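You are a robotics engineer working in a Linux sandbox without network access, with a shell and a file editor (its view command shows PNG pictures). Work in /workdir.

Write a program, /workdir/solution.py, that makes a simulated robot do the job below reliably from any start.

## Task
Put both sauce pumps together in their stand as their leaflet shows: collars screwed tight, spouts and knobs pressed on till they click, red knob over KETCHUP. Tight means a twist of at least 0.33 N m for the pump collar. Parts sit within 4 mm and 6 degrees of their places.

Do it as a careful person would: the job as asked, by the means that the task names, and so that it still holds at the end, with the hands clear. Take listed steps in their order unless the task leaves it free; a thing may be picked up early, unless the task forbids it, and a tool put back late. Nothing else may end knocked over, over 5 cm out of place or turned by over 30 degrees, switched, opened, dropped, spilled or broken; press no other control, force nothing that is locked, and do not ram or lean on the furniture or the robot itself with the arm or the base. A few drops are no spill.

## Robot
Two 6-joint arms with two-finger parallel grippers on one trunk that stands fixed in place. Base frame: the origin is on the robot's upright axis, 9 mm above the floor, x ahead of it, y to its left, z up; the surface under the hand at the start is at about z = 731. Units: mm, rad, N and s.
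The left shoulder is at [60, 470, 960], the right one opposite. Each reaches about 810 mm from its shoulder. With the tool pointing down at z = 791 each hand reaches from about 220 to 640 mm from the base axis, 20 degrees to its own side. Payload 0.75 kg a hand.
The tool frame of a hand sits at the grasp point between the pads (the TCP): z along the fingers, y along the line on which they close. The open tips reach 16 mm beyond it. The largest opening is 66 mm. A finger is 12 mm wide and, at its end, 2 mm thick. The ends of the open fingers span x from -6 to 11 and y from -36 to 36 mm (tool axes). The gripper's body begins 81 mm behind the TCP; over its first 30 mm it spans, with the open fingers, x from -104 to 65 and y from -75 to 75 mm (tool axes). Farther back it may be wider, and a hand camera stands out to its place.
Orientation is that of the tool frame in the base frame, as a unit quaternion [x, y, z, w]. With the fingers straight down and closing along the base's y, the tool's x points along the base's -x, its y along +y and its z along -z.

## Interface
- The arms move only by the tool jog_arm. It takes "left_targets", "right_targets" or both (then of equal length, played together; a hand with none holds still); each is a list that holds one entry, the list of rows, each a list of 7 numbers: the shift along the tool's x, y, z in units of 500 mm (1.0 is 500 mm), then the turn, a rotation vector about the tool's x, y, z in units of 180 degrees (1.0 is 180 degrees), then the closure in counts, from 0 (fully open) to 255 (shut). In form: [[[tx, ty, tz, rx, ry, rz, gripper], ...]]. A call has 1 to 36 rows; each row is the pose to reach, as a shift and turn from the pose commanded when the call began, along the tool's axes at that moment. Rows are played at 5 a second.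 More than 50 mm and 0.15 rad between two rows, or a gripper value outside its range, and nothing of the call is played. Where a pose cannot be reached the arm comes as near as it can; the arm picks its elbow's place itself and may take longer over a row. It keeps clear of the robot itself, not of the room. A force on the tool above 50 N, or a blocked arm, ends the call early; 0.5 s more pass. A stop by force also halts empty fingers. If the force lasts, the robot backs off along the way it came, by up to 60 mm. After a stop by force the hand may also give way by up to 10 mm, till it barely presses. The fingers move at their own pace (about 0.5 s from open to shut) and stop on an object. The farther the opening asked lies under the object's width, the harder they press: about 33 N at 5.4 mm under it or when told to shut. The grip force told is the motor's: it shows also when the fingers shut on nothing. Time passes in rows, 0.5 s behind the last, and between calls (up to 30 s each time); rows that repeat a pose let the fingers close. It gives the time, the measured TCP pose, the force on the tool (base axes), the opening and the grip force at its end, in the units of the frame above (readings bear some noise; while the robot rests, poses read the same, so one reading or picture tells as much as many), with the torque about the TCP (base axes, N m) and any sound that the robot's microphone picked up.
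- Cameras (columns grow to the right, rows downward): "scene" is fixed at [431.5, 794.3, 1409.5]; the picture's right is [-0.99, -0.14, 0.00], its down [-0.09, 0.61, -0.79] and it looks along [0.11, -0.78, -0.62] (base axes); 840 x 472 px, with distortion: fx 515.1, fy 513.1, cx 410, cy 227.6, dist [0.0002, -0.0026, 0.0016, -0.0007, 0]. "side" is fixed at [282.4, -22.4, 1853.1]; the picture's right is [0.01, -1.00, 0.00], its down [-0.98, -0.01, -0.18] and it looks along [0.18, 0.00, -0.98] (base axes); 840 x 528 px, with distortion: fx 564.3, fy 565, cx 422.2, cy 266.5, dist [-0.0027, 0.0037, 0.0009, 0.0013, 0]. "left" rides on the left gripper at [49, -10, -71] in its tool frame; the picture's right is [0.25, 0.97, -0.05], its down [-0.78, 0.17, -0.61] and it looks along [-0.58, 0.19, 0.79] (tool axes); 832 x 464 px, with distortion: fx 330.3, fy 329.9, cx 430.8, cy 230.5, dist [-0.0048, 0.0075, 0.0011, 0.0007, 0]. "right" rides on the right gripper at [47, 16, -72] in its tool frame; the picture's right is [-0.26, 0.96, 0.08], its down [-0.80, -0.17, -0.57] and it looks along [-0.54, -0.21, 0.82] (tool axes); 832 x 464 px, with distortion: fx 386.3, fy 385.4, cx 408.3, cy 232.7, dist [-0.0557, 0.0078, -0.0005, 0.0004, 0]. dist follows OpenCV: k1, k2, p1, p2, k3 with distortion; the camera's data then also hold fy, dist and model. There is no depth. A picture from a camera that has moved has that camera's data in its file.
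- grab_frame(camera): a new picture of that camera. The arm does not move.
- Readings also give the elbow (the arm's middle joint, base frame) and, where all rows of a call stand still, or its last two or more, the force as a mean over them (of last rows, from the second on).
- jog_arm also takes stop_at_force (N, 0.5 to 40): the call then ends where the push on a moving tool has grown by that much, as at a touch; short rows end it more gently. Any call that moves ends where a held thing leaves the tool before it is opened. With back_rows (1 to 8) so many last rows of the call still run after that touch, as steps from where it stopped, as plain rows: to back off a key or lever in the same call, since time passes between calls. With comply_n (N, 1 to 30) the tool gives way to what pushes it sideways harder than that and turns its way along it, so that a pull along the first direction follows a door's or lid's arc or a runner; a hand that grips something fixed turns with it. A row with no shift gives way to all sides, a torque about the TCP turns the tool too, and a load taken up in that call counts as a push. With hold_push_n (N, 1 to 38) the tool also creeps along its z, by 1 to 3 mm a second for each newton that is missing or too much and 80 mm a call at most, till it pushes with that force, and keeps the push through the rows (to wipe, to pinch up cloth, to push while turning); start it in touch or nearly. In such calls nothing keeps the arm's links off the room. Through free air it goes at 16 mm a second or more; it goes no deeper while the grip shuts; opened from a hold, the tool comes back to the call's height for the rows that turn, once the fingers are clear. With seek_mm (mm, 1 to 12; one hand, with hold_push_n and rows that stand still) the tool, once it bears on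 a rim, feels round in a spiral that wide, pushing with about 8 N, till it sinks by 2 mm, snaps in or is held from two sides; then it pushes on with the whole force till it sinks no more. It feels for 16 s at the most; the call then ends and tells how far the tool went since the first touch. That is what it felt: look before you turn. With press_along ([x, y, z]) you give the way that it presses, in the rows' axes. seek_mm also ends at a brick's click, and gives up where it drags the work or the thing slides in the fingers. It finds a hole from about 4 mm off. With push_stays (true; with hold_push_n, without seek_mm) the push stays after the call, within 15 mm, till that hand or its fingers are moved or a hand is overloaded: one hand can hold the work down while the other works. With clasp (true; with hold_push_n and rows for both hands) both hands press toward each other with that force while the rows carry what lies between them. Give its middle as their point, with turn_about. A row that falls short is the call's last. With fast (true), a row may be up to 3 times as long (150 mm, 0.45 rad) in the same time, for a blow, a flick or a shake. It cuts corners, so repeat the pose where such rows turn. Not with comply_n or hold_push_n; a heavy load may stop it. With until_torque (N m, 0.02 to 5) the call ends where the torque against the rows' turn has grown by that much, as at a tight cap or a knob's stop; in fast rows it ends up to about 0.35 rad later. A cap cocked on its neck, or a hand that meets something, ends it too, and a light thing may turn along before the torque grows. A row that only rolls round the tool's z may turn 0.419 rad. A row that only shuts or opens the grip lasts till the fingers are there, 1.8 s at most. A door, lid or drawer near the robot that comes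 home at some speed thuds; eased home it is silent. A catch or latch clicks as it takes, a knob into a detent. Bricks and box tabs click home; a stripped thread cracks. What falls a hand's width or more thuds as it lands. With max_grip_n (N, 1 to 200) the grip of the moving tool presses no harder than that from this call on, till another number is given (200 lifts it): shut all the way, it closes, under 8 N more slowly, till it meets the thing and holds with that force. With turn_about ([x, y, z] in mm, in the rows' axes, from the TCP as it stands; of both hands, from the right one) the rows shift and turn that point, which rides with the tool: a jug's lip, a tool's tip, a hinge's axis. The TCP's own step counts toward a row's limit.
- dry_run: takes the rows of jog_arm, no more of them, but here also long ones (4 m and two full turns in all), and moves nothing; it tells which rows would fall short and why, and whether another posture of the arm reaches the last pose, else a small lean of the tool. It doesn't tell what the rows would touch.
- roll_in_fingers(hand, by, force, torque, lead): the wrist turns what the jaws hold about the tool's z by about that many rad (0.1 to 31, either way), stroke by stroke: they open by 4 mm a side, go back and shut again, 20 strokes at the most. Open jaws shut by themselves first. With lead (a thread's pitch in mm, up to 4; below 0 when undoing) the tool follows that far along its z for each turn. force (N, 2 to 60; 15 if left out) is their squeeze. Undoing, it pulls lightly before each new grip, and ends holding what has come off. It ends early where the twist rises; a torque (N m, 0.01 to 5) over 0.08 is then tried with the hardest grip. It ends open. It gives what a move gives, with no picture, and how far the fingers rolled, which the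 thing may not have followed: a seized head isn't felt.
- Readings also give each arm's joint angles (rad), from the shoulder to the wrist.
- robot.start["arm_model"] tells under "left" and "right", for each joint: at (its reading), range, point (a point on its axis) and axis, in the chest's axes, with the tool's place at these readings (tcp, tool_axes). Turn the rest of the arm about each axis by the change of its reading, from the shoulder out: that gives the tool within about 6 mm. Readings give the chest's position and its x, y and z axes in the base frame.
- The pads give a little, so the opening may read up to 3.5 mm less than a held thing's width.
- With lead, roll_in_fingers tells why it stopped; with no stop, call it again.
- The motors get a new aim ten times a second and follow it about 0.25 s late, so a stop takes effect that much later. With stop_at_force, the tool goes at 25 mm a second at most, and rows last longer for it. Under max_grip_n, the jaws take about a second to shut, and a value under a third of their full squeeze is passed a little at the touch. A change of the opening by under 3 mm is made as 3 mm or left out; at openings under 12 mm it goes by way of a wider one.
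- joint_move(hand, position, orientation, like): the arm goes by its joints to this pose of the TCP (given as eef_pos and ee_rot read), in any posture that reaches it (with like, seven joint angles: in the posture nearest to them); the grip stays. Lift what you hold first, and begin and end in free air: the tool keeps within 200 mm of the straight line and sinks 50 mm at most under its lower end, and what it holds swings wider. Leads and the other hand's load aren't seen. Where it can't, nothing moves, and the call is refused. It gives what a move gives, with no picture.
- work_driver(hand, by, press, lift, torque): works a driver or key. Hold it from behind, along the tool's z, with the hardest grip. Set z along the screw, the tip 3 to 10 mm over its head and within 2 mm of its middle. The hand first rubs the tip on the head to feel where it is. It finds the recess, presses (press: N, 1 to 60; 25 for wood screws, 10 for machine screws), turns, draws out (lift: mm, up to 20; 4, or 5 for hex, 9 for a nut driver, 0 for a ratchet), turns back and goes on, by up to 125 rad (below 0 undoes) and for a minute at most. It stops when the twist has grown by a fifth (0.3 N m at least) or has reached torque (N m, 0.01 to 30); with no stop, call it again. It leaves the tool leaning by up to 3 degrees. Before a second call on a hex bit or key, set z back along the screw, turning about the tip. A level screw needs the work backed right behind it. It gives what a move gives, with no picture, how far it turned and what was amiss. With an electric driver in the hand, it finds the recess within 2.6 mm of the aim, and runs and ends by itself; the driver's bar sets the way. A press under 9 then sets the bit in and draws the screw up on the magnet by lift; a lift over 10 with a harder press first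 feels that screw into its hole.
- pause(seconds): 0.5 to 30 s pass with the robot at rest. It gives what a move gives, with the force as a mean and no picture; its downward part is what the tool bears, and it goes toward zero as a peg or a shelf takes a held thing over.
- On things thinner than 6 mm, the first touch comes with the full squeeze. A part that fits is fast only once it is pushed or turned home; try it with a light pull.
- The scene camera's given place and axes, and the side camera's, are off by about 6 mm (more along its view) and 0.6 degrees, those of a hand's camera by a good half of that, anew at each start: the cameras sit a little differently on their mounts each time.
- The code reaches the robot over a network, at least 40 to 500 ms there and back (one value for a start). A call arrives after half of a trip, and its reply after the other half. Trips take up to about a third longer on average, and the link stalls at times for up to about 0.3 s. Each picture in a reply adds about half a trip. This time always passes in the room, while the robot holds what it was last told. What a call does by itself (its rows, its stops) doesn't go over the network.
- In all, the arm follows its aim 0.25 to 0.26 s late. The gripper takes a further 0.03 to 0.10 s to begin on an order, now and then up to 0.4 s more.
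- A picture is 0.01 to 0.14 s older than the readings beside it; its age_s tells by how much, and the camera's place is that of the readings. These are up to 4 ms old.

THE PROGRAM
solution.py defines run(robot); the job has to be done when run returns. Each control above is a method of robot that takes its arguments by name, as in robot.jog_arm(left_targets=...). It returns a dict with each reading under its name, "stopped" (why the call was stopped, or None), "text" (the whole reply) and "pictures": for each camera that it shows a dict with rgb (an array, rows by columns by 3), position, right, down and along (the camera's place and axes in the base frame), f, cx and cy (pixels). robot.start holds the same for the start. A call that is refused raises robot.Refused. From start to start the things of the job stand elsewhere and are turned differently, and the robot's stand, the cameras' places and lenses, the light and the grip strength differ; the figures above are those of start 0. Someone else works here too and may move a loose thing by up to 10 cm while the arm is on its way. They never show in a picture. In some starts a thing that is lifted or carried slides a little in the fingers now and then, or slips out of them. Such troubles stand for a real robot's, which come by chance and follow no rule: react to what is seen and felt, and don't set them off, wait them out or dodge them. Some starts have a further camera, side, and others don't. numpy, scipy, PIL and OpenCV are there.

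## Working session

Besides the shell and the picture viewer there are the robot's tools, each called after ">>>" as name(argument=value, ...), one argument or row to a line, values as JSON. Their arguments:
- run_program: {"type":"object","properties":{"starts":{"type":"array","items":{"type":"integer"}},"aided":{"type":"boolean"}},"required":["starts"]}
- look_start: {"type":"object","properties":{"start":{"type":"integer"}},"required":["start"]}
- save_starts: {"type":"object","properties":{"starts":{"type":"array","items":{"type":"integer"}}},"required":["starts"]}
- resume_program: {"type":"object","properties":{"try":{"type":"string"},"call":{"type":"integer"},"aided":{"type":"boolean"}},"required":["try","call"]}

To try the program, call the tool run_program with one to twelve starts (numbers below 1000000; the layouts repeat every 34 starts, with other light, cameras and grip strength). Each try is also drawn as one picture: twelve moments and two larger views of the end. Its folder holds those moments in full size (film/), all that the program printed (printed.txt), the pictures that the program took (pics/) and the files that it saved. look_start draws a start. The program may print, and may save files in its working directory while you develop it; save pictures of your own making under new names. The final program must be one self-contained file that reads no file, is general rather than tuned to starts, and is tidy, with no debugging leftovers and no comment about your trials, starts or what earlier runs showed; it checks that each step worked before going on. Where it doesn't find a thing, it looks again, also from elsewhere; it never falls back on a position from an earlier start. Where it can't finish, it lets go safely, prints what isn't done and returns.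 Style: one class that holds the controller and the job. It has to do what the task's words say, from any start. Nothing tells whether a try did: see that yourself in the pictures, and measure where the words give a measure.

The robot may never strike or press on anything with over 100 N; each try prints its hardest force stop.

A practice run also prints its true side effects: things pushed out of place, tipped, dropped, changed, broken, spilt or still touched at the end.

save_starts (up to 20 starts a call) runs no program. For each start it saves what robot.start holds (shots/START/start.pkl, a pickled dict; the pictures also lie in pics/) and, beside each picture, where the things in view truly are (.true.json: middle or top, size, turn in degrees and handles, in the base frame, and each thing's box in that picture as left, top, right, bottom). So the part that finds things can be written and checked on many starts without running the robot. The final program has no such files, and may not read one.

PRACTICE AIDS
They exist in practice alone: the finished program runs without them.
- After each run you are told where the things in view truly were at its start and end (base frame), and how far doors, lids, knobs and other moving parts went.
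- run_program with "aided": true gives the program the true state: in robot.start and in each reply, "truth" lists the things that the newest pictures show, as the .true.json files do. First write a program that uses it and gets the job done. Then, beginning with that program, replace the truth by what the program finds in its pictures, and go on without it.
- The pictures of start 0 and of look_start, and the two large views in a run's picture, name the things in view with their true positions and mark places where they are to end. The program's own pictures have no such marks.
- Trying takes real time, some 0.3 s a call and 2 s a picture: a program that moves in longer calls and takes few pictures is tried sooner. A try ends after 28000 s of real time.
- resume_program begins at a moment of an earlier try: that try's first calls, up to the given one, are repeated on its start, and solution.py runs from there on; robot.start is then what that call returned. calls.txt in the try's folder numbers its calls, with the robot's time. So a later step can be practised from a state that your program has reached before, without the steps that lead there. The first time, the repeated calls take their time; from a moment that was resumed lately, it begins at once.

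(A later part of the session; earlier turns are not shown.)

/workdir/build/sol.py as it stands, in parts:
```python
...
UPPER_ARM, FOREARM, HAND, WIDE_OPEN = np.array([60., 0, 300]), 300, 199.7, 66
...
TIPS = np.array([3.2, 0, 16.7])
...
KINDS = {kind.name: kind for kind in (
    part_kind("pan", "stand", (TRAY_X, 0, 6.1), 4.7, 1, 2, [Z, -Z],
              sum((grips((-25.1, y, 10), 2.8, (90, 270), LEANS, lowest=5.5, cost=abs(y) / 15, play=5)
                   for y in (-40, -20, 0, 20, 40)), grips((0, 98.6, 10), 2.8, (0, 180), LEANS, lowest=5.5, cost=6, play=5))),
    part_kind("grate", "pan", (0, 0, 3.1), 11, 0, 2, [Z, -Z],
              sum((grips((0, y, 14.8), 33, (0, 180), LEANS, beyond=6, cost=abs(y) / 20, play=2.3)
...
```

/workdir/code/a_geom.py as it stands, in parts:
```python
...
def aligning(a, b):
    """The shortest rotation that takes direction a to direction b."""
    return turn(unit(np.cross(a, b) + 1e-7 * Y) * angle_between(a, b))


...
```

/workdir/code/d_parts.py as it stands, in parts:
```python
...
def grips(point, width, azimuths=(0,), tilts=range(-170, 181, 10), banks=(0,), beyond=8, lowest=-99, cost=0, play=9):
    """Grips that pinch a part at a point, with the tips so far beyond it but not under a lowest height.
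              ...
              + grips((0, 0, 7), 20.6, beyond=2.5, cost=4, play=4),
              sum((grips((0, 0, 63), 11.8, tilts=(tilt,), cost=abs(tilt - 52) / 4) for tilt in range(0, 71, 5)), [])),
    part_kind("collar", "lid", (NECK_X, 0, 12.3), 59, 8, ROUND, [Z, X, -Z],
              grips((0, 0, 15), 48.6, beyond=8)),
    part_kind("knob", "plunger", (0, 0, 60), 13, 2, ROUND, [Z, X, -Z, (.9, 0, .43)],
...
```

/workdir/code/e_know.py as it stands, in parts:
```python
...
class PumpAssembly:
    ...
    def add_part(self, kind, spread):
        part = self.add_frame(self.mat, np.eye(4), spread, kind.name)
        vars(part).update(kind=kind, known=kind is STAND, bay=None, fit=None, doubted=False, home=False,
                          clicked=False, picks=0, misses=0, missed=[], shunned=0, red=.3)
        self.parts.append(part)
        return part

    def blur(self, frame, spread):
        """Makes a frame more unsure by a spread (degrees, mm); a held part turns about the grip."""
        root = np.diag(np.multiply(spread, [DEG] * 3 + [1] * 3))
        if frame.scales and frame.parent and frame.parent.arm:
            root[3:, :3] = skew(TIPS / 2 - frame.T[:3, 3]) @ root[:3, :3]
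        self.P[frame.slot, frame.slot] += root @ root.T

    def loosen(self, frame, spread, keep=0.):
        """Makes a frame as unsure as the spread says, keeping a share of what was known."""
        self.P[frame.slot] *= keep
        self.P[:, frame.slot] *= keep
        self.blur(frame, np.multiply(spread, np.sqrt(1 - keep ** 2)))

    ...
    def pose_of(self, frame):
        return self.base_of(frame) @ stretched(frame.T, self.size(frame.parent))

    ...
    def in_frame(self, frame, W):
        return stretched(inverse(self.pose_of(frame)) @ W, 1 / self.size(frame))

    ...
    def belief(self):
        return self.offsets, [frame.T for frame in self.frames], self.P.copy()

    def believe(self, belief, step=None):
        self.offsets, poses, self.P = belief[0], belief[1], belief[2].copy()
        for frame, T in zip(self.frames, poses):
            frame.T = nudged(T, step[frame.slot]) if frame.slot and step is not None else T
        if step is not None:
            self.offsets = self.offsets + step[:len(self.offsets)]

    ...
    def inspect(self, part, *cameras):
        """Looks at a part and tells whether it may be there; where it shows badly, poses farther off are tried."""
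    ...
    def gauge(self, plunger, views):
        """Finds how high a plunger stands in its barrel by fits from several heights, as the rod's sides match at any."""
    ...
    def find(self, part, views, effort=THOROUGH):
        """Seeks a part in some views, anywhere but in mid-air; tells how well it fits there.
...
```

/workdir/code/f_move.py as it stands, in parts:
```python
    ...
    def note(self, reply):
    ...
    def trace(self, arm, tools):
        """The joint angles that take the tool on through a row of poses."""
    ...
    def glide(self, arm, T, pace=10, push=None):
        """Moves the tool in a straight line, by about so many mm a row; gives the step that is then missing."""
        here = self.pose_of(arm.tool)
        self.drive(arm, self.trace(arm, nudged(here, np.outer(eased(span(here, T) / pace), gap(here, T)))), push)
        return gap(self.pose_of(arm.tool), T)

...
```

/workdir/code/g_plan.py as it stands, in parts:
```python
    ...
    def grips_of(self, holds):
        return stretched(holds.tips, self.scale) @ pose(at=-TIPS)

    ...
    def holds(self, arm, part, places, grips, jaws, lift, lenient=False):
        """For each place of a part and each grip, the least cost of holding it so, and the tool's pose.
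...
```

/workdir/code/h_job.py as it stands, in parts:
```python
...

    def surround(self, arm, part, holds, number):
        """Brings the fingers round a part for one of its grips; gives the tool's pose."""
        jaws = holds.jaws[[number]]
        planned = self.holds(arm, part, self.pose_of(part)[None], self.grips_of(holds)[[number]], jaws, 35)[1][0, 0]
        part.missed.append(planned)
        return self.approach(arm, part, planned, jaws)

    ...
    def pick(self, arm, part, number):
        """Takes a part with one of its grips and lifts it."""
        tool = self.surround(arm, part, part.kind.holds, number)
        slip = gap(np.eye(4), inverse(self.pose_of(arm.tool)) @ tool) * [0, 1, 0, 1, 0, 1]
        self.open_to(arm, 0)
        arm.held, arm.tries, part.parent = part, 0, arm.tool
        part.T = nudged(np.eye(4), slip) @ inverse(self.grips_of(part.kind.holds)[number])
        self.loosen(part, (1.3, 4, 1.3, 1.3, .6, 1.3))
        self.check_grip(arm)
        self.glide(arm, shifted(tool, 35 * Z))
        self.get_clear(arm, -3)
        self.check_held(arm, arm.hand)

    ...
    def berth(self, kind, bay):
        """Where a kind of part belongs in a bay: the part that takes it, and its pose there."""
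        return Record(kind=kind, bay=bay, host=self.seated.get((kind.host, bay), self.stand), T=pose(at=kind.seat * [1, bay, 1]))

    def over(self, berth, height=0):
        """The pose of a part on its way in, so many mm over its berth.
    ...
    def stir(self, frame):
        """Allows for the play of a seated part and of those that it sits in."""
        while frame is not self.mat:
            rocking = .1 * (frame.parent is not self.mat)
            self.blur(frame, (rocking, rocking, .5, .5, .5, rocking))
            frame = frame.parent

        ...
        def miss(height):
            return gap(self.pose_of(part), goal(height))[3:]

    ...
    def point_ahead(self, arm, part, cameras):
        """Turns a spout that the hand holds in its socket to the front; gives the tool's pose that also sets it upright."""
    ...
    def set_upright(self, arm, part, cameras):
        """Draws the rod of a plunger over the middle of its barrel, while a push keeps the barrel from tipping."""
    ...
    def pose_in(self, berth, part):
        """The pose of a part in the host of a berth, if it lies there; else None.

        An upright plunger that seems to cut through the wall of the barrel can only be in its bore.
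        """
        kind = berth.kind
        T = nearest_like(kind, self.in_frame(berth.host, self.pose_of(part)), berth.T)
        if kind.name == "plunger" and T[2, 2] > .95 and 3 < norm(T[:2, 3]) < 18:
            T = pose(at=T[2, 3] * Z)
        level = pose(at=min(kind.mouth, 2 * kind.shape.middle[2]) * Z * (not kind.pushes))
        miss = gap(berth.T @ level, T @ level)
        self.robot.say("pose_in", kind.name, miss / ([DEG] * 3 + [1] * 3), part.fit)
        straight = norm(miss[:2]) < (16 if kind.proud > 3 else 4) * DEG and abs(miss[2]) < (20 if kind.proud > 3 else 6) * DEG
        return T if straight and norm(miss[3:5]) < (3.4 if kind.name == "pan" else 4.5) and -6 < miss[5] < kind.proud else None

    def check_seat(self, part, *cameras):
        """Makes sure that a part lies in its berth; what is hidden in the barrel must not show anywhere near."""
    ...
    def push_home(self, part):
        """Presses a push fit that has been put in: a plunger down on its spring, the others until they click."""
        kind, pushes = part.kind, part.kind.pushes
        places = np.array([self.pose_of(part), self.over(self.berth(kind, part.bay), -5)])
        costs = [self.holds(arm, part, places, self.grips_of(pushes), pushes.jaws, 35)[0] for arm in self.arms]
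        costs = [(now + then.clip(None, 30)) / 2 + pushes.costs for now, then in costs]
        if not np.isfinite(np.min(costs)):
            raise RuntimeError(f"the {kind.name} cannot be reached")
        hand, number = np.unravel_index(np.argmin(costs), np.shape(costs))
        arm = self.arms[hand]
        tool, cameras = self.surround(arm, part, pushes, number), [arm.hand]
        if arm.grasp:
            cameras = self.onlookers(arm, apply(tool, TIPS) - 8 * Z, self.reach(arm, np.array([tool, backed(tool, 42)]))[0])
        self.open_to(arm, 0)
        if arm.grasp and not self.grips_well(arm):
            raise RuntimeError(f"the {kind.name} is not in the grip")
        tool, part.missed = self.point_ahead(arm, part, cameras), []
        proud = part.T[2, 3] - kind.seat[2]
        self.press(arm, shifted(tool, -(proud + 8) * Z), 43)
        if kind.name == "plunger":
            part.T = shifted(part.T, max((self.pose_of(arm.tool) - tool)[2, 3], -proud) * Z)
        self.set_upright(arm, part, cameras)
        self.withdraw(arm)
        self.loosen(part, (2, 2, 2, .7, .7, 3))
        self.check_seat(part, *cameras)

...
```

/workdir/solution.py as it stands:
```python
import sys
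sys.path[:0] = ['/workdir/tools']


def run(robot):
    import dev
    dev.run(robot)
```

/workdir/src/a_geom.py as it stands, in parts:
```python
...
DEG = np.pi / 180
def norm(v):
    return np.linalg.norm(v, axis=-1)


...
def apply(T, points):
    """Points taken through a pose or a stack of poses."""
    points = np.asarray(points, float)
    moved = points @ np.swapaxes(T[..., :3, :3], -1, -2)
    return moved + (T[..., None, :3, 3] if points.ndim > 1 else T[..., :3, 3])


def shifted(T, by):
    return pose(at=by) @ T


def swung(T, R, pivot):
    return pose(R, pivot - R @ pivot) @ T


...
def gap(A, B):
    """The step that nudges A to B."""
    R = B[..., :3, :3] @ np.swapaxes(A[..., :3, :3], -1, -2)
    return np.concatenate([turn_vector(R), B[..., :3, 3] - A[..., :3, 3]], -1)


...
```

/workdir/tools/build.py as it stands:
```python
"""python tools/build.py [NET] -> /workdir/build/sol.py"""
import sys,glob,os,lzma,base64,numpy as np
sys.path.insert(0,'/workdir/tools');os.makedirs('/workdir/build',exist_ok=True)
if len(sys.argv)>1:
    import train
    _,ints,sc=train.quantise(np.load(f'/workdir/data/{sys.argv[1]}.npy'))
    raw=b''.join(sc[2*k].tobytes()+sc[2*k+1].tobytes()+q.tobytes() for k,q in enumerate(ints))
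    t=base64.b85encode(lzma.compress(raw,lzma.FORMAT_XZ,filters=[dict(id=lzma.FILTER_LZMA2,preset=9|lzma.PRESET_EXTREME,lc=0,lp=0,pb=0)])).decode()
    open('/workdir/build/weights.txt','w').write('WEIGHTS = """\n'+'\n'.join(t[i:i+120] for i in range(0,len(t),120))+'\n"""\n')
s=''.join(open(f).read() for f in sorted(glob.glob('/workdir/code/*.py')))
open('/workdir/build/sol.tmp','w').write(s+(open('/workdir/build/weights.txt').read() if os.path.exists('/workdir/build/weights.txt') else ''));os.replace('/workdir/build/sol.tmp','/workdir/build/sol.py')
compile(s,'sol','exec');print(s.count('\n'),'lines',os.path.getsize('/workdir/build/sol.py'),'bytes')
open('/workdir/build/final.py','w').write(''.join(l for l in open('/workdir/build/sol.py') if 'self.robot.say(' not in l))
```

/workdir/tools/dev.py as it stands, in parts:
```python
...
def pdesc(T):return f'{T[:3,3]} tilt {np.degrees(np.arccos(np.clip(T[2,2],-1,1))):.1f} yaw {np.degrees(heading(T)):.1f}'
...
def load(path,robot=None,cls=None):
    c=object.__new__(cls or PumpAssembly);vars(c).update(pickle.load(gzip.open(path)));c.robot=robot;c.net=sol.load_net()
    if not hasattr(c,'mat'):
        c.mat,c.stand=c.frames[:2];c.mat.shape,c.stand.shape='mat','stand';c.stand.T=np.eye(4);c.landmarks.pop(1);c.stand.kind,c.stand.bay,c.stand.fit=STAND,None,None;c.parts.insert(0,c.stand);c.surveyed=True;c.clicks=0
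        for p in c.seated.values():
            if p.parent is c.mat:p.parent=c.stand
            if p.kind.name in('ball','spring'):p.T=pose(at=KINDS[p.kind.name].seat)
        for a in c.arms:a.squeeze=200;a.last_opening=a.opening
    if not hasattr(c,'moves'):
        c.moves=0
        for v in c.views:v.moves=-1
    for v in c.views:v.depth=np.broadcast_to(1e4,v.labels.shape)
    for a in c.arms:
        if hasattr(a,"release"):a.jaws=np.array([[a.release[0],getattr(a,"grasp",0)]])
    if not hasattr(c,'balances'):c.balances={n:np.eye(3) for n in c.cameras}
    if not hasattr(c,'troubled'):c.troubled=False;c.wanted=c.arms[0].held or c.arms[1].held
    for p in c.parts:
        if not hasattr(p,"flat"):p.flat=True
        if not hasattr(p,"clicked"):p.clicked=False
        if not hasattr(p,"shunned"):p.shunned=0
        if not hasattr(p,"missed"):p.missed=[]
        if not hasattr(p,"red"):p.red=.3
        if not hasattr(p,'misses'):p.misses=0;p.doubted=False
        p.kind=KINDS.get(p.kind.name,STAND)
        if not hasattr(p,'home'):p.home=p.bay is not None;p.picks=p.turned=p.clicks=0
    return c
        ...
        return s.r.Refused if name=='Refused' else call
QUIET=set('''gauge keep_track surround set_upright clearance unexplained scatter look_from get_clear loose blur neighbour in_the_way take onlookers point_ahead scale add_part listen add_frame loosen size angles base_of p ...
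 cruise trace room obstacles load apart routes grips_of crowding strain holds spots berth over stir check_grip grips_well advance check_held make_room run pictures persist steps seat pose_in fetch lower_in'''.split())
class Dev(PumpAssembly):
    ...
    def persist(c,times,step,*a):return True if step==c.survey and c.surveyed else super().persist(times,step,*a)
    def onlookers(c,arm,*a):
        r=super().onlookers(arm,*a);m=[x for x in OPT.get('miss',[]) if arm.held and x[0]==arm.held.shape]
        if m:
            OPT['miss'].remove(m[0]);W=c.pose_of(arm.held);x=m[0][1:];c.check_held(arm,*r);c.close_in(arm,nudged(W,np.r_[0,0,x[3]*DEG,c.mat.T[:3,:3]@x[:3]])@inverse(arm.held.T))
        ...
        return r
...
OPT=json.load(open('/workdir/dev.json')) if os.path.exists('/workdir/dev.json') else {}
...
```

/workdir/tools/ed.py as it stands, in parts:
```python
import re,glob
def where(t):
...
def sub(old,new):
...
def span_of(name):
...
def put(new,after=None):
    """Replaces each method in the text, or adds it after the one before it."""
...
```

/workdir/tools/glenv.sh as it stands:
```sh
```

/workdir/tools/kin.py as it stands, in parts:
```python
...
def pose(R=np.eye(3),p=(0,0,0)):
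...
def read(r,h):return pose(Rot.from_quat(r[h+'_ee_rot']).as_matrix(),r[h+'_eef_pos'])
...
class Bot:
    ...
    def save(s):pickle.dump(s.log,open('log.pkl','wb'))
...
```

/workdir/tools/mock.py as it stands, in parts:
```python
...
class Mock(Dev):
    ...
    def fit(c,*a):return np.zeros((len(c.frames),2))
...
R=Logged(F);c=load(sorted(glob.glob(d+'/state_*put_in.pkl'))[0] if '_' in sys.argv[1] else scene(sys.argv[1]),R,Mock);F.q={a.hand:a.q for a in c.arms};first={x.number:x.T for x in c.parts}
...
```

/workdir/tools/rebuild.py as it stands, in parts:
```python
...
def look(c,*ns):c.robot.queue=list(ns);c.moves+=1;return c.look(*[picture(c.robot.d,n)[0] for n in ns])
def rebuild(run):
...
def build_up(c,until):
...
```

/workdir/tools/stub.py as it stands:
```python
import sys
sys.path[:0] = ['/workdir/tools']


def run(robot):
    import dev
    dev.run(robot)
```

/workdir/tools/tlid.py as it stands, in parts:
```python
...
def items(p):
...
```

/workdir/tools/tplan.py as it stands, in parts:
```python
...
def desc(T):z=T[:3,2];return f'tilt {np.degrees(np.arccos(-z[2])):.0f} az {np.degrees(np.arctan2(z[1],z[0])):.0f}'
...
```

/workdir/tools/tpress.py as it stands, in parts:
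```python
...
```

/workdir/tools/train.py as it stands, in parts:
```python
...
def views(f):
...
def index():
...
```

```bash
cd /workdir && . tools/env.sh; bgrun /tmp/rb.log python -c "
from rebuild import *
c=rebuild('046_423');print('ok',c.scale,c.mat.T)"; awk '$2>786 && $2<868' runs/046_start423/calls.txt | awk '{printf "%s %s %s | ", $1,$2,substr($4,1,3)}'; echo; cat tools/x_rod.py; cat dev.json; python tools/tpress.py 042_294 | cut -c1-260; sed -n '/    def take_in/,/    def pictures/p;/    def find(/,/    def redness/p' code/e_know.py
```

```text
480 786.7 jog | 481 788.1 jog | 482 790.0 jog | 483 790.1 gra | 484 790.2 gra | 485 792.6 jog | 486 794.5 jog | 487 794.6 gra | 488 794.7 gra | 489 798.0 joi | 490 799.6 jog | 491 804.0 jog | 492 804.1 gra | 493 806.4 jog | 494 806.5 gra | 495 810.0 jog | 496 811.3 jog | 497 812.3 jog | 498 813.7 jog | 499 814.9 jog | 500 816.1 jog | 501 817.4 jog | 502 818.6 jog | 503 819.8 jog | 504 821.0 jog | 505 822.3 jog | 506 823.5 jog | 507 824.9 jog | 508 826.7 jog | 509 828.5 jog | 510 830.3 jog | 511 832.1 jog | 512 834.0 jog | 513 835.8 jog | 514 837.8 jog | 515 837.9 gra | 516 838.1 gra | 517 841.2 jog | 518 843.0 jog | 519 843.1 gra | 520 843.3 gra | 521 846.6 jog | 522 848.5 jog | 523 848.6 gra | 524 848.8 gra | 525 851.7 jog | 526 853.5 jog | 527 853.6 gra | 528 853.8 gra | 529 856.6 jog | 530 858.6 jog | 531 859.8 jog | 532 861.6 jog | 533 861.8 gra | 534 861.9 gra | 535 864.2 joi | 536 865.4 jog | 537 865.5 gra | 538 865.7 gra | 
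def main(c,R):
    c.survey();out=open('rod.txt','w',1)
    for tilt,beyond in [(30,9),(30,3),(30,16),(30,24),(50,9),(50,3),(50,16),(50,24),(10,9),(10,18),(40,32),(30,9)]:
        R.mark=R.n
        rows=grips((0,0,63),11.8,tilts=(tilt,),beyond=beyond)[:1]
        h=Record(**dict(zip(("tips","jaws","costs"),map(np.array,zip(*rows)))))
        opts=[(c.holds(a,p,c.pose_of(p)[None],c.grips_of(h),h.jaws,35)[0].min(),i,a,p) for i,(a,p) in enumerate(itertools.product(c.arms,c.loose('plunger'))) if p.known and p.T[2,2]>.9]
        cost,_,arm,part=min(opts)
        if not np.isfinite(cost):print(tilt,beyond,'unreachable',file=out);continue
        try:
            part.missed=[];tool=c.surround(arm,part,h,0);part.missed=[];c.open_to(arm,0);w=float(arm.width);tool=c.pose_of(arm.tool);log=[]
            for force in range(15,42,3):
                was=(c.pose_of(arm.tool)-tool)[2,3]
                c.glide(arm,shifted(tool,(was-3)*Z),3,-force*Z);z=(c.pose_of(arm.tool)-tool)[2,3];log.append(f'{z:.0f}/{arm.force[2]:.0f}')
                if z<-6:break
            easing=np.outer(np.r_[force-8:0:-5,0,0],-Z);c.drive(arm,c.trace(arm,[shifted(tool,z*Z)]*len(easing)),easing)
            print(tilt,beyond,'w',w,'aim',force,*log[-4:],file=out);c.withdraw(arm)
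        except RuntimeError as e:print(tilt,beyond,e,file=out);c.recover()
    c.leave()
main(c,R)
{"minutes":95,"patience":240}
== 042_294
404 home 894 t51 a-59 35: 26/8 26/9 26/16 26/19 25/20 19/24 16/22 12/26 4/25 -5/24
   lean -4.8  8.9 -0.9 0.58
   lean -1.3  2.9 -0.1 0.61
   lean  0.3  0.7 -0.  0.65
   SEEN -2.2 -1.2  0.  -1.1  1.1 21.3 0.71
437 home 889 t49 a41 43: 29/7 29/10 29/12 28/18 27/21 18/24 8/24 -6/24
   lean -4.6  0.9 -0.2 0.46
   lean -6.2 -0.3 -0.3 0.48
   lean -5.   2.  -0.3 0.52
   lean -5.2  1.8 -0.3 0.6
   SEEN -0.8 -7.  -0.   0.5 -0.6 13.4 0.78
473 home 888 t51 a69 43: 21/7 21/11 21/14 21/16 20/22 17/24 14/18 9/25 8/21 0/27 -0/24
   lean -8.  -0.8 -0.6 0.75
   lean -6.1 -0.6 -0.3 0.67
   lean -4.8  2.3 -0.3 0.63
   lean -4.9  2.8 -0.3 0.66
   SEEN -1.2 -5.6 -0.   0.1 -0.7 -0.9 0.92
532 home 896 t31 a27 35: 26/4 25/11 25/18 25/18 24/16 7/19 0/20
   lean -6.1 -3.2 -0.4 0.69
   lean -4.  -1.5 -0.2 0.78
   lean -1.3  0.1 -0.  0.73
   SEEN -2.3  2.1  0.   1.2 -0.2 23.4 0.61
562 home 889 t47 a60 43: 31/8 31/10 31/16 30/20 30/23 28/25 26/26 19/27 10/28 -0/27
   lean  2.2  1.7 -0.1 0.60
   lean  1.7  1.1 -0.  0.62
   lean  1.8  1.4 -0.  0.59
   lean  2.4  2.4 -0.1 0.57
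   SEEN -2.7  2.8 -0.   0.3  0.3 14.7 0.70
601 home 889 t46 a11 43: 23/7 23/12 22/15 22/20 22/19 21/23 17/28 13/28 7/28 6/30 3/32 2/32 -10/31
   lean  4.4  3.3 -0.3 0.75
   lean  2.8  2.4 -0.1 0.68
   lean  0.6  1.5 -0.  0.54
   SEEN -2.2  1.5 -0.  -0.4 -0.4 -1.4 0.84
    def take_in(self, pictures):
        """Corrects what is known by new pictures, and notes which parts do not show where they should."""
        views = [develop(self.net, picture) for picture in pictures.values()]
        for view, name in zip(views, pictures):
            view.camera, view.moves = self.cameras[name], self.moves
        wanted, fingers = self.landmarks + self.parts, []
        for arm in self.arms:
            if arm.hand in pictures:
                self.note_pose(arm, camera_pose(pictures[arm.hand]) @ inverse(arm.mount), arm.q)
            keep, arm.last_seen = np.exp(-span(arm.last_seen, arm.reading) / 150), arm.reading
            arm.tool.T = nudged(np.eye(4), gap(np.eye(4), arm.tool.T) * keep)
            self.loosen(arm.tool, PASSING, keep)
            for finger, side in zip(arm.fingers, (np.eye(4), MIRROR)):
                finger.T = side @ pose(at=Y * arm.width / 2)
            fingers += arm.fingers * (not self.surveyed)
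        start, tries = self.belief(), []
        while len(tries) < (2 if self.surveyed else 12) and not any(found.quality > .62 for found in tries):
            matched, due = self.fit(views, wanted + fingers, bool(tries)).T
            quality = sum(matched[frame.number] for frame in wanted) / (sum(due[frame.number] for frame in wanted) + 10)
            tries.append(Record(quality=quality, belief=self.belief(), matched=matched, due=due))
            self.believe(start)
        best = max(tries, key=lambda found: found.quality)
        for part in self.parts:
            whole = [other.number for other in self.parts if other is part or part is self.stand and other.bay is not None]
            matched, due = best.matched[whole].sum(), best.due[whole].sum()
            part.fit = matched / due if due >= (90 if part is self.stand else 20) else None
        amiss = [part.number for part in self.parts if part.fit is not None and part.fit < .3]
        if amiss and self.surveyed:
            self.fit(views, [frame for frame in wanted if frame.number not in amiss])
        elif best.quality > .4 or self.surveyed:
            self.believe(best.belief)
        else:
            return 0
        for view in views:
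            view.camera = Record(parent=self.mat, T=self.in_frame(self.mat, self.pose_of(view.camera)), slot=None,
                                 arm=None)
        self.views = self.views[-11:] + views
        return best.quality

    def pictures(self, *cameras):
    def find(self, part, views, effort=THOROUGH):
        """Seeks a part in some views, anywhere but in mid-air; tells how well it fits there.

        A hollow part has the same outline upside down, so that is believed only if it fits much better.
        """
        self.hang(part, self.mat, np.zeros(6))
        former, part.known, tries = [part.T] if part.known else [], False, [(0, part.T)]
        for poses in itertools.chain([former], self.guesses(part.kind, views, effort)):
            for part.T in poses:
                for _ in range(2):
                    part.known = True
                    self.loosen(part, (5, 5, 6, 3, 3, 2.5))
                    matched, due = self.fit(views, [part])[part.number]
                    lower = shifted(self.pose_of(part), np.outer([-4, -8, -12], Z))
                    if matched > .3 * (due + 15) and self.clearance(part, lower, self.obstacles(part), 1) < 0:
                        tries.append((matched / (due + 15), part.T))
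                    if not .15 < matched / (due + 15) < .75:
                        break
            part.known = False
            if max(found[0] for found in tries) > .6 and (poses is not former or effort == HASTY):
                break
        doubt = .18 if part.shape in HOLLOW else .05
        part.fit, part.T = max(tries, key=lambda found: found[0] - doubt * (found[1][2, 2] < -.5))
        part.known = bool(part.fit > 0)
        self.lay(part, 1.5)
        if part.known and part.kind.name == "knob":
            part.red = self.redness(part, L.knob)
        return part.fit

    def lay(self, part, slack):
        """Takes a loose part not to sink into the ground, and to rest flat on it if it nearly does."""
        kind, points = part.kind, apply(part.T, part.kind.shape.V)
        sunk = (self.ground(points, 6) - points[:, 2]).max()
        part.T, part.flat = shifted(part.T, max(sunk - 1.2 * (kind.name != "ball"), 0) * Z), False
        middle = apply(part.T, kind.shape.middle)
        if kind.name == "ball":
            part.T, part.flat = pose(at=middle - kind.shape.middle), sunk > -3
            return self.loosen(part, (0, 0, 0, slack, slack, 1))
        if kind.turns == ROUND:
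            part.T = part.T @ pose(about(Z, np.arctan2(part.T[2, 1], part.T[2, 0])))
        for up in kind.rests[:2, 2, :3] if kind.name == "spout" else [*kind.rests[:, 2, :3], -Z]:
            flat = swung(part.T, aligning(part.T[:3, :3] @ up, Z), middle)
            air, rocking = apply(flat, kind.shape.V)[:, 2].min() - self.ground(middle), .3 if abs(up[2]) > .99 else 1
            if part.T[2, :3] @ up > .9 and span(flat, part.T, max(kind.shape.radius, 40)) < 3.5 and abs(air) < 3:
                part.T, part.flat = shifted(flat, -air * Z), True
                return self.loosen(part, (rocking, rocking, slack, slack, slack, .5))
        return self.loosen(part, (2.5, 2.5, 1.5 * slack, slack, slack, 1))

    def redness(self, frame, label, side=0):
```

```bash
cd /workdir && . tools/env.sh; cat > tools/t423.py <<'E'
from rebuild import *
c=rebuild('046_423');R=c.robot;build_up(c,'collar')
for k,p in c.seated.items():
    if k[0] in('jar','lid'):c.loosen(p,(1,1,2,1.5,1.5,.7))
part=c.seated['plunger',-1];arm=c.arms[1];berth=c.berth(part.kind,-1);c.wanted=part
def show(t):
    g=gap(berth.T,c.in_frame(berth.host,c.pose_of(part)))/([DEG]*3+[1]*3);print(t,g,'fit',part.fit,'barrel',pdesc(c.in_frame(c.mat,c.pose_of(berth.host))),berth.host.fit,flush=True)
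def q(*ns):R.queue=list(ns);c.moves+=1
part.known=False;arm.width=10.
for ns in((487,488),(503,504),(507,508)):look(c,*ns)
part.known=True;c.loosen(part,(2,2,3,1,1,3));arm.width=30.
q(534,535);c.check_seat(part,'right','left');show('first');save(c,R.d+'/state_0488_x.pkl')
for n in(539,541):q(n);c.stir(part);c.inspect(part,'right');show(n)
part.T=shifted(part.T,-(part.T[2,3]-58.4)*Z);arm.width=10.
for n in(563,567,571,575):q(n,n+1);c.stir(part.parent);c.blur(part,(2,2,0,.3,.3,2));c.inspect(part,'right','left');show(n)
arm.width=30.;c.loosen(part,(2,2,2,.7,.7,3));save(c,R.d+'/before581.pkl');q(581,582);c.stir(berth.host);print(c.inspect(part,'right','left'));show('insp');v=c.views[-2:]
b=c.belief();c.gauge(part,v);show('gauge');print(c.pose_in(berth,part) is not None);c.believe(b);c.find(part,v);show('find');print(c.pose_in(berth,part) is not None)
E
for i in $(seq 60); do grep -q "ok\|Error" /tmp/rb.log && break; sleep 1; done; cat /tmp/rb.log; time python tools/t423.py; sed -n '/^def finger_pieces/,/^$/p' code/a_geom.py; grep -n "^TIPS\|TIPS =\|TIPS,.*=" code/*.py | head -3; grep -c "push_home plunger" runs/04[02]_*/trace.txt | cut -d: -f2 | tr '\n' ' '
```

```text
ok 0.932955615757861 [[   1.     0.1   -0.   596.4]
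 [  -0.1    1.    -0.  -118.3]
 [   0.     0.     1.   757.8]
 [   0.     0.     0.     1. ]]
first [  5.4 -12.   -0.    0.8   0.1  25.1] fit 0.7333333333333333 barrel [ 20.6 -52.5  34.2] tilt 0.0 yaw 0.6 0.7575757575757576
539 [  5.5 -12.3   0.    1.    0.1  25.2] fit 0.5384615384615384 barrel [ 20.5 -52.5  34.2] tilt 0.0 yaw 0.5 None
541 [  5.4 -12.8  -0.    1.2   0.2  25.5] fit 0.509090909090909 barrel [ 20.8 -53.1  34. ] tilt 0.1 yaw 0.4 None
563 [ 7.3 -9.9 -0.3  1.5 -0.1  2.6] fit 0.47619047619047616 barrel [ 18.3 -51.6  33.6] tilt 0.3 yaw 0.9 0.4782608695652174
567 [ 7.7 -7.5 -0.4  1.8 -0.1  3.5] fit 0.4 barrel [ 22.7 -50.2  33.7] tilt 0.3 yaw 1.4 0.7272727272727273
571 [ 7.7 -7.9 -0.5  2.1 -0.1  7.4] fit 0.5454545454545454 barrel [ 23.1 -50.   33.8] tilt 0.4 yaw 1.4 0.7906976744186046
575 [ 7.9 -8.4 -0.5  2.2 -0.   8.6] fit 0.6363636363636364 barrel [ 23.4 -49.7  33.9] tilt 0.4 yaw 1.8 0.7111111111111111
True
insp [12.4 -9.7 -0.2  2.4 -0.2 12.1] fit 0.5294117647058824 barrel [ 22.8 -49.5  34. ] tilt 0.5 yaw 2.2 0.88
gauge [ 15.1 -10.2  -0.1   2.   -0.2  17.8] fit 0.7 barrel [ 22.6 -49.4  34. ] tilt 0.6 yaw 2.4 0.88
False
find [ 10.4 -17.6  59.5   1.3   1.2  18. ] fit 0.6105263157894737 barrel [ 22.8 -49.5  34. ] tilt 0.5 yaw 2.2 0.88
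False
def finger_pieces():
    """The finger on the tool's +y side, with its pad at y = 0."""
    def ring(points, y):
        x, z = np.array(points).T
        y = np.interp(z, [-64, -39.5, 16.7], y)
        return np.c_[x, y, z + .109 * y]

code/c_arms.py:8:TIPS = np.array([3.2, 0, 16.7])
0 8 0 0 0 0 12 0 0 1 0 0 4 0 0 0 1 0 0 0 0 0 0 0 
real	0m17.084s
user	0m17.085s
sys	0m0.244s
```

```bash
cd /workdir && . tools/env.sh; cat > tools/t423b.py <<'E'
from rebuild import *
c=rebuild('046_423');R=c.robot;build_up(c,'collar')
for k,p in c.seated.items():
    if k[0] in('jar','lid'):c.loosen(p,(1,1,2,1.5,1.5,.7))
part=c.seated['plunger',-1];arm=c.arms[1];berth=c.berth(part.kind,-1);c.wanted=part
def show(t):
    g=gap(berth.T,c.in_frame(berth.host,c.pose_of(part)))/([DEG]*3+[1]*3);T=c.in_frame(berth.host,c.pose_of(arm.tool));print(t,g,'fit',round(part.fit,2),'barrel',pdesc(c.in_frame(c.mat,c.pose_of(berth.host))),'tips',apply(T,TIPS/c.scale),desc(T)[-9:],flush=True)
part.known=False;arm.width=10.
look(c,487,488);part.known=True
for n,h in((503,50),(507,40),(517,28),(530,25),(534,25)):
    part.T=shifted(berth.T,h*Z);c.stir(part.parent);c.loosen(part,(6,6,3,2,2,3));look(c,n,n+1)
    for _ in range(2):c.loosen(part,(6,6,3,2,2,3));m,d=c.fit(c.views[-2:],[part])[part.number];part.fit=m/d
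    show(n)
E
python tools/t423b.py & python - <<'E'
import glob,re
for f in sorted(glob.glob('/workdir/runs/04[02]_*/trace.txt')):
    on=False;out=[];tilt=None
    for l in open(f):
        w=l.split()
        if len(w)<4:continue
        if w[2]=='put_in':on=w[3]=='plunger';out+=['|']*on
        if not on:continue
        if w[2]=='look' and 'held' in l:tilt=w[w.index('tilt')+1]
        b=re.findall(r'\[([^\[\]]*)\]',l)
        if w[2]=='press' and tilt:out.append('t'+tilt+'/'+w[-3]);tilt=None
        if w[2]=='pose_in' and b:
            v=[float(x) for x in b[0].split()]
            if v[5]>-20:out.append(f'[{(v[0]**2+v[1]**2)**.5:.0f} {v[5]:.0f}]')
    print(f[-13:-10],*out)
E
wait
```

```text
259 | t1.0/t51 [3 -2] | t0.3/t30 t0.8/t30 [1 -0]
266 | t0.1/t40 t0.3/t40 [4 8] [6 13] [3 2] [1 12] [1 -1] | t0.3/t41 t1.2/t41 [2 27] [2 12] [1 7] [0 6] [1 0]
282 | t0.5/t40 [0 -2] | t2.1/t40 [1 0]
285 | t0.2/t40 [0 -1] | t0.4/t20 [1 -1]
286 | t0.9/t41 [1 -1] | t0.2/t20 [0 -1]
289 | t0.2/t41 [0 -0] | t0.3/t31 t0.4/t32 [1 -0]
294 | t0.2/t50 t1.5/t50 [1 7] [1 -1] | t0.6/t30 [12 25] [15 12] [28 22] [28 22] t0.2/t30 [1 5] [0 12] [1 3] [1 2] [8 10] [2 9] [2 6] [4 4] [2 2]
295 | t0.9/t41 t1.0/t41 [1 -1] | t0.5/t21 [1 -2]
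296 | t0.5/t30 [2 -2] | t0.4/t30 [1 -0]
298 | t0.7/t41 t0.7/t41 [0 11] [1 -1] | t0.4/t40 t0.5/t40 [2 -1]
302 | t0.2/t41 [2 -0] | t0.5/t21 t0.7/t21 [2 -0]
331 | t0.4/t40 t1.2/t41 [1 -1] | t0.6/t32 [1 -0]
294 | t0.1/t51 t0.8/t51 [3 21] [7 13] [6 -1] | t0.1/t31 t0.9/t31 [3 23] [4 15] [3 -1]
340 | t0.6/t51 t2.7/t51 [1 -1] | t0.4/t32 t1.0/t32 [2 -1]
343 | t1.2/t80 [2 0] | t0.7/t41 [1 -1]
344 | t0.2/t41 [0 -1] | t0.8/t32 t1.1/t32 [2 -0]
347 | t1.0/t40 t1.4/t40 [0 0] | t0.3/t41 t0.4/t41 [3 2] [2 -1]
349 | t0.2/t31 t0.6/t31 [1 -2] | t0.5/t11 t1.2/t11 [3 -0]
351 | t0.2/t30 [1 -0] | t1.1/t30 [1 -1]
352 | t0.4/t52 t1.3/t52 [1 -0] | t0.7/t21 [1 -1]
358 | t0.3/t40 [0 -1] | t1.0/t61 [1 -1]
360 | t0.3/t40 [0 -1] | t0.2/t21 [1 -1]
372 | t0.4/t42 t1.0/t41 [0 -0] | t0.1/t31 t0.8/t32 [2 -0]
373 | t0.5/t41 t0.9/t41 [2 -0] | t0.4/t21 t1.0/t21 [2 -0]
503 [ 0.  -0.3  0.5 -1.3  0.9 52.5] fit 0.88 barrel [ 17.8 -54.5  34.1] tilt 0.0 yaw 1.1 tips [  1.5   2.3 159.5] ] t20 a27
507 [ 0.2  0.1  0.1  0.2  0.7 39.6] fit 0.8 barrel [ 17.5 -54.6  34. ] tilt 0.1 yaw 1.2 tips [  3.1   1.9 146.9] ] t20 a27
517 [ 0.1 -1.7 -0.2 -0.1 -0.1 28. ] fit 0.74 barrel [ 16.5 -55.6  34.1] tilt 0.1 yaw 1.0 tips [  1.4   1.1 130.5] ] t20 a26
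530 [ 5.8 -6.4 -0.8  1.7  0.2 23.4] fit 0.64 barrel [ 20.4 -53.1  34.1] tilt 0.2 yaw 0.9 tips [-3.8 -2.3 96.4] ] t20 a26
534 [  6.1 -12.5  -0.7   1.4   0.5  25.1] fit 0.75 barrel [ 20.4 -52.8  34.1] tilt 0.1 yaw 0.8 tips [-10.8  -6.2 139.8] ] t20 a26
```

```bash
cd /workdir && . tools/env.sh; python - <<'E'
from ed import *
sub('''cost=abs(tilt - 52) / 4) for tilt in range(0, 71, 5)), [])),''','''cost=abs(tilt - 52) / 4) for tilt in range(0, 71, 5)),
                  sum((grips((0, 0, 85), 0, tilts=(tilt,), beyond=20, cost=abs(tilt - 78) / 4, play=0)
                       for tilt in range(60, 86, 5)), []))),''')
sub('clicked=False, picks=0, misses=0,','clicked=False, picks=0, presses=0, misses=0,')
sub('''        An upright plunger that seems to cut through the wall of the barrel can only be in its bore.
''','''        A plunger that seems to cut through the wall of the barrel can only be in its bore, where it may lean far.
''')
sub('''        if kind.name == "plunger" and T[2, 2] > .95 and 3 < norm(T[:2, 3]) < 18:
            T = pose(at=T[2, 3] * Z)
''','''        if kind.name == "plunger" and 3 < norm(T[:2, 3]) < 18:
            T = pose(T[:3, :3], T[2, 3] * Z)
''')
sub('''        straight = norm(miss[:2]) < (16 if kind.proud > 3 else 4) * DEG and abs(miss[2]) < (20 if kind.proud > 3 else 6) * DEG
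''','''        lean = 35 if kind.name == "plunger" and miss[5] < 30 else 16 if kind.proud > 3 else 4
        straight = norm(miss[:2]) < lean * DEG and abs(miss[2]) < (20 if kind.proud > 3 else 6) * DEG
''')
put('''
    def unjam(self, arm, part, cameras):
        """Swings a plunger that is cocked in its bore upright about its piston."""
        W = self.pose_of(part)
        tool = swung(self.pose_of(arm.tool), aligning(W[:3, 2], self.mat.T[:3, 2]), apply(W, 7 * Z))
        for force in (14, 0):
            self.glide(arm, tool, 2, -force * Z)
            tool = shifted(tool, min((self.pose_of(arm.tool) - tool)[2, 3], 0) * Z)
        part.T = pose(at=part.T[2, 3] * Z)
        self.loosen(part, (4, 4, 2, .5, .5, 3))
        self.set_upright(arm, part, cameras)
''',after='set_upright')
sub('''        """Presses a push fit that has been put in: a plunger down on its spring, the others until they click."""
        kind, pushes = part.kind, part.kind.pushes
''','''        """Presses a push fit that has been put in: a plunger down on its spring, the others until they click.

        The fingers may slide along the rod of a tight plunger, so every other press is made on top of it.
        """
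        kind, pushes = part.kind, part.kind.pushes
        cocked = kind.name == "plunger" and part.T[2, 2] < np.cos(5 * DEG)
        unwanted = (pushes.jaws[:, 1] > 0) == (part.presses % 2 == 1 and not cocked)
''')
sub('''/ 2 + pushes.costs for now, then in costs]''','''/ 2 + pushes.costs + 20 * unwanted for now, then in costs]''')
sub('''        if arm.grasp:
            cameras = self.onlookers(arm, apply(tool, TIPS) - 8 * Z''','''        if kind.name != "knob":
            cameras = self.onlookers(arm, apply(tool, TIPS) - 8 * Z''')
sub('''        tool, part.missed = self.point_ahead(arm, part, cameras), []
''','''        if arm.grasp and cocked:
            self.unjam(arm, part, cameras)
        tool, part.missed, part.presses = self.point_ahead(arm, part, cameras), [], part.presses + 1
''')
s=open('/workdir/tools/dev.py').read()
s=s.replace('''        if not hasattr(p,"red")''','''        if not hasattr(p,"presses"):p.presses=0
        if not hasattr(p,"red")''');open('/workdir/tools/dev.py','w').write(s)
E
cat > tools/x_top.py <<'E'
def main(c,R):
    c.note(R.start)
    for a in c.arms:a.opening=a.last_opening=min(float(a.width),WIDE_OPEN);a.aim,a.in_step=a.reading,False
    if OPT.get('nopress'):
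        def once(*a):del c.press;c.seated['plunger',-1].T=c.seated['plunger',-1].T
        c.press=once
    c.persist(OPT.get('times',2),c.advance,c.berth(KINDS['plunger'],-1))
main(c,R)
E
echo '{"minutes":5,"patience":90,"script":"tools/x_top.py","nopress":true,"keep":[],"states":["046_start423/state_0488_x.pkl"]}' > dev.json
python tools/build.py; cp tools/stub.py solution.py
python - <<'E'
from dev import *
c=load('/workdir/runs/046_start423/state_0488_x.pkl');part=c.seated['plunger',-1];kind=part.kind;pushes=kind.pushes;print(part.home,c.wanted is part,pushes.jaws[-7:].tolist())
for T in(part.T,pose(at=part.T[2,3]*Z)):
    part.T=T;places=np.array([c.pose_of(part),c.over(c.berth(kind,-1),-5)])
    for arm in c.arms:
        now,then=c.holds(arm,part,places,c.grips_of(pushes),pushes.jaws,35)[0];print(arm.hand,(now+then.clip(None,30))/2+pushes.costs)
E
```

```text
2337 lines 688683 bytes
False True [[22.6, 11.8], [29.8, 11.8], [22.6, 11.8], [29.8, 11.8], [22.6, 11.8], [29.8, 11.8], [22.6, 11.8]]
left [inf inf inf inf inf inf inf inf inf inf inf inf inf inf inf inf inf inf inf inf inf inf inf inf inf inf inf inf inf inf inf inf inf inf inf inf]
right [ 5.9  4.8  3.7  2.6  2.5  4.1  inf  inf 26.9 27.7 25.6 26.4 24.4 25.2  8.2  9.   7.1  7.9  5.9  6.7  4.8  5.6  3.7  4.5  2.6  3.4  1.6  2.4  2.   2.8  3.4  4.2  4.8
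  5.6  6.1  6.9]
left [inf inf inf inf inf inf inf inf inf inf inf inf inf inf inf inf inf inf inf inf inf inf inf inf inf inf inf inf inf inf inf inf inf inf inf inf]
right [5.8 4.8 3.6 2.4 2.2 3.8 inf inf inf inf inf inf inf inf 8.3 9.1 7.  7.8 5.8 6.6 4.6 5.4 3.5 4.3 2.4 3.2 1.4 2.2 1.9 2.7 3.3 4.1 4.7 5.5 6.  6.8]
```

>>> resume_program(
  try="046_start423",
  call=489,
)

```text
start 423: the program crashed; ended at 842 s after 19 calls; force stops 0; side effects: none; picture: runs/048_start423/film.png
truly, at the start (base frame, mm): drip pan middle [484.0, 128.0, 766.0], turned 81.0 degrees; drip grate middle [443.0, -363.0, 766.0], turned 91.0 degrees; pump barrel middle [591.0, 46.0, 803.0], turned 171.0 degrees; valve ball middle [436.0, -48.0, 766.0], turned -39.0 degrees; pump spring middle [509.0, 268.0, 782.0], turned -27.0 degrees; pump plunger middle [563.0, 198.0, 793.0], turned -99.0 degrees; sauce jar middle [688.0, 58.0, 802.0], turned -162.0 degrees; pump lid middle [681.0, 178.0, 771.0], turned -170.0 degrees; pump barrel middle [567.0, -281.0, 803.0], turned -36.0 degrees; valve ball middle [505.0, -265.0, 766.0], turned 68.0 degrees; pump spring middle [562.0, -448.0, 782.0], turned -174.0 degrees; pump plunger middle [572.0, -496.0, 793.0], turned 37.0 degrees; sauce jar middle [650.0, -314.0, 802.0], turned 87.0 degrees; pump lid middle [638.0, -440.0, 771.0], turned 120.0 degrees; pump collar middle [535.0, 34.0, 771.0], turned 128.0 degrees; pump spout middle [553.0, 259.0, 765.0], turned 53.0 degrees
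truly, at the end (base frame, mm): drip pan middle [511.0, -113.0, 773.0], turned 86.0 degrees; drip grate middle [511.0, -113.0, 778.0], turned 87.0 degrees; pump barrel middle [617.0, -70.0, 835.0], turned 159.0 degrees; valve ball middle [617.0, -70.0, 804.0], turned -65.0 degrees; pump spring middle [617.0, -70.0, 822.0], turned -38.0 degrees; pump plunger middle [616.0, -69.0, 880.0], turned -126.0 degrees; sauce jar middle [600.0, -68.0, 809.0], turned 86.0 degrees; pump lid middle [600.0, -68.0, 859.0], turned -94.0 degrees; pump barrel middle [606.0, -172.0, 835.0], turned -37.0 degrees; valve ball middle [606.0, -172.0, 804.0], turned 79.0 degrees; pump spring middle [606.0, -172.0, 822.0], turned -127.0 degrees; pump plunger middle [606.0, -173.0, 902.0], turned 65.0 degrees; sauce jar middle [591.0, -169.0, 809.0], turned 86.0 degrees; pump lid middle [590.0, -170.0, 859.0], turned -94.0 degrees; pump collar middle [535.0, 34.0, 771.0], turned 128.0 degrees; pump spout middle [553.0, 259.0, 765.0], turned 53.0 degrees
Trouble: the right arm does not reach that far
Trouble: the plunger has moved
Traceback (most recent call last):
  File "solution.py", line 7, in run
    dev.run(robot)
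    ~~~~~~~^^^^^^^
  File "/workdir/tools/dev.py", line 142, in run
    save(c,f'state_{R.n:04}_end.pkl');print(f'calls {R.n} time {R.t:.0f} cpu {time.process_time()-t0:.0f} seated {len(c.seated)}')
    ~~~~^^^^^^^^^^^^^^^^^^^^^^^^^^^^^
  File "/workdir/tools/dev.py", line 24, in save
    with gzip.open(path,'wb',1) as f:pickle.dump(d,f)
                                     ~~~~~~~~~~~^^^^^
AttributeError: Can't get local object 'main.<locals>.once'
```

```bash
cd /workdir && . tools/env.sh; d=$(ls -dt runs/*423* | head -1); echo $d; sed -E 's/ +/ /g;s/\[ /[/g' $d/trace.txt | cut -c1-150; ls $d/pics | grep png | tr '\n' ' '
```

```text
runs/048_start423
 488 798.0 real 0.0
 488 798.0 push_home plunger#34
 488 798.0 approach right plunger#34 [600.1 -178.8 934.6] t53 a92 [[29.8 11.8]]
 489 800.2 hop right [600.4 -175.1 938.9] t20 a23 err [-1.1 2. -0.7] 
 490 804.9 travel right [594.1 -201. 972.6] t54 a92 err [-1.1 -0.8 -1.3] 
 491 804.9 look right stand 0.68 plu34:0.67 (0.6s)
 492 807.5 glide right [597.7 -185.9 949. ] t53 a91 err [1.9 0.7 0.4] [0.3 -0.4 -0.2] F [0.3 -0.4 0.7] Mz -0.06 w 27.9
 493 807.5 look right stand 0.61 spo32:0.23 plu34:0.65 (1.2s)
 494 810.2 glide right [599.4 -179.5 935.1] t53 a91 err [-0.5 -0.3 1.7] [0.2 0.5 -0.1] F [-1.4 -0.5 1.7] Mz -0.02 w 27.9
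 494 810.2 -> [599.4 -179.5 935.1] t53 a91
 494 810.2 watch left [600.3 -168. 914.7] arr(2, 6) 30
 495 811.1 hop left [489.2 -67.2 937. ] t38 a-50 err [3.5 6.9 -1.1] 
 496 812.5 travel left [479.1 -64.2 969.2] t37 a-50 err [0.5 0.4 -1.5] 
 497 813.8 open_to right 0.00 -> 9.6
 497 813.8 unjam right plunger#34 (right,left)
 498 819.9 glide right [614.7 -174.4 937.9] t51 a101 err [-3.9 -1.9 -6.7] [-0.1 -0.5 0. ] F [8.7 1.4 12.7] Mz 0.0 w 9.6
 498 819.9 xx glide RuntimeError('the right arm does not reach that far')
 498 819.9 xx unjam RuntimeError('the right arm does not reach that far')
 498 819.9 xx push_home RuntimeError('the right arm does not reach that far')
 498 819.9 recover
 498 819.9 withdraw right
 499 821.1 open_to right 27.83 -> 27.6
 499 821.1 rise 1 [-2.1 -2.8 -3.5]
 499 821.1 xx glide RuntimeError('the right arm does not reach that far')
 499 821.1 xx withdraw RuntimeError('the right arm does not reach that far')
 499 821.1 xx recover RuntimeError('the right arm does not reach that far')
 499 821.1 real 1.4
 499 821.1 push_home plunger#34
 499 821.1 approach right plunger#34 [595.2 -170.8 934.8] t56 a-39 [[29.8 11.8]]
 499 821.1 park left
 500 822.1 hop left [479.3 -63.7 969.3] t37 a-50 err [2.8 7.8 -0.8] 
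 501 826.3 travel left [357.9 440.9 1094.2] t23 a-7 err [0.4 -0.3 0.5] 
 503 836.8 travel right [571.9 -160.2 973.8] t57 a-39 err [-2.3 1. 0.4] 
 504 836.8 look right stand 0.67 plu34:0.07 (0.6s)
 504 836.8 refit plunger#34 0.52 [612.6 -170.2 869. ] tilt 8.3 yaw -5.9 (1.0s)
 505 839.6 glide right [593.5 -162.8 949.2] t55 a-44 err [0.2 -1.3 -0.6] [-0.1 -0.2 -0.2] F [-11.5 -11.6 -1.8] Mz 0.0 w 27.6
 506 839.6 look right stand 0.79 plu34:0.67 (0.5s)
 506 839.6 xx approach RuntimeError('the plunger has moved')
 506 839.6 xx push_home RuntimeError('the plunger has moved')
 506 839.6 recover
 507 841.5 glide right [590.2 -161.3 957.6] t55 a-44 err [-0.1 0.5 1.3] [0.1 -0.3 0.1] F [-1. -1.8 -3. ] Mz 0.03 w 27.6
540_right.png 542_right.png 554_right.png 556_right.png 
```

```bash
cd /workdir && . tools/env.sh; python - <<'E'
from ed import *
put('''
    def unjam(self, arm, part, cameras):
        """Draws the top of a plunger that is cocked in its bore back over the piston."""
        tool = shifted(self.pose_of(arm.tool), -52 * (self.pose_of(part) - self.mat.T)[:3, 2])
        for force in (10, 0):
            self.glide(arm, tool, 2, -force * Z)
            tool = shifted(tool, min((self.pose_of(arm.tool) - tool)[2, 3], 0) * Z)
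        part.T = pose(at=part.T[2, 3] * Z)
        self.loosen(part, (4, 4, 2, .5, .5, 3))
        self.set_upright(arm, part, cameras)
''')
sub('''    def surround(self, arm, part, holds, number):
        """Brings the fingers round a part for one of its grips; gives the tool's pose."""''','''    def surround(self, arm, part, place, holds, number):
        """Brings the fingers round a part at its place for one of its grips; gives the tool's pose."""''')
sub('planned = self.holds(arm, part, self.pose_of(part)[None], self.grips_of(holds)','planned = self.holds(arm, part, place[None], self.grips_of(holds)')
sub('self.surround(arm, part, part.kind.holds, number)','self.surround(arm, part, self.pose_of(part), part.kind.holds, number)')
sub('self.surround(arm, part, pushes, number)','self.surround(arm, part, place, pushes, number)')
sub('''        kind, pushes = part.kind, part.kind.pushes
        cocked = kind.name == "plunger" and part.T[2, 2] < np.cos(5 * DEG)
''','''        kind, pushes, place = part.kind, part.kind.pushes, self.pose_of(part)
        cocked = kind.name == "plunger" and norm((place - self.mat.T)[:3, 2]) > 5 * DEG
        if cocked:
            place = swung(place, aligning(place[:3, 2], self.mat.T[:3, 2]), apply(place, 60 * Z))
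''')
sub('places = np.array([self.pose_of(part), self.over(self.berth(kind, part.bay), -5)])','places = np.array([place, self.over(self.berth(kind, part.bay), -5)])')
E
cat > tools/x_top.py <<'E'
def main(c,R):
    c.note(R.start)
    for a in c.arms:a.opening=a.last_opening=min(float(a.width),WIDE_OPEN);a.aim,a.in_step=a.reading,False
    c.persist(OPT.get('times',3),c.advance,c.berth(KINDS['plunger'],-1))
main(c,R)
E
echo '{"minutes":6,"patience":90,"script":"tools/x_top.py","keep":["push_home"],"states":["046_start423/state_0488_x.pkl"]}' > dev.json
python tools/build.py; grep -n "surround(" code/*.py | cut -c1-140
```

```text
2338 lines 688830 bytes
code/h_job.py:76:    def surround(self, arm, part, place, holds, number):
code/h_job.py:108:        tool = self.surround(arm, part, self.pose_of(part), part.kind.holds, number)
code/h_job.py:443:        tool, cameras = self.surround(arm, part, place, pushes, number), [arm.hand]
```

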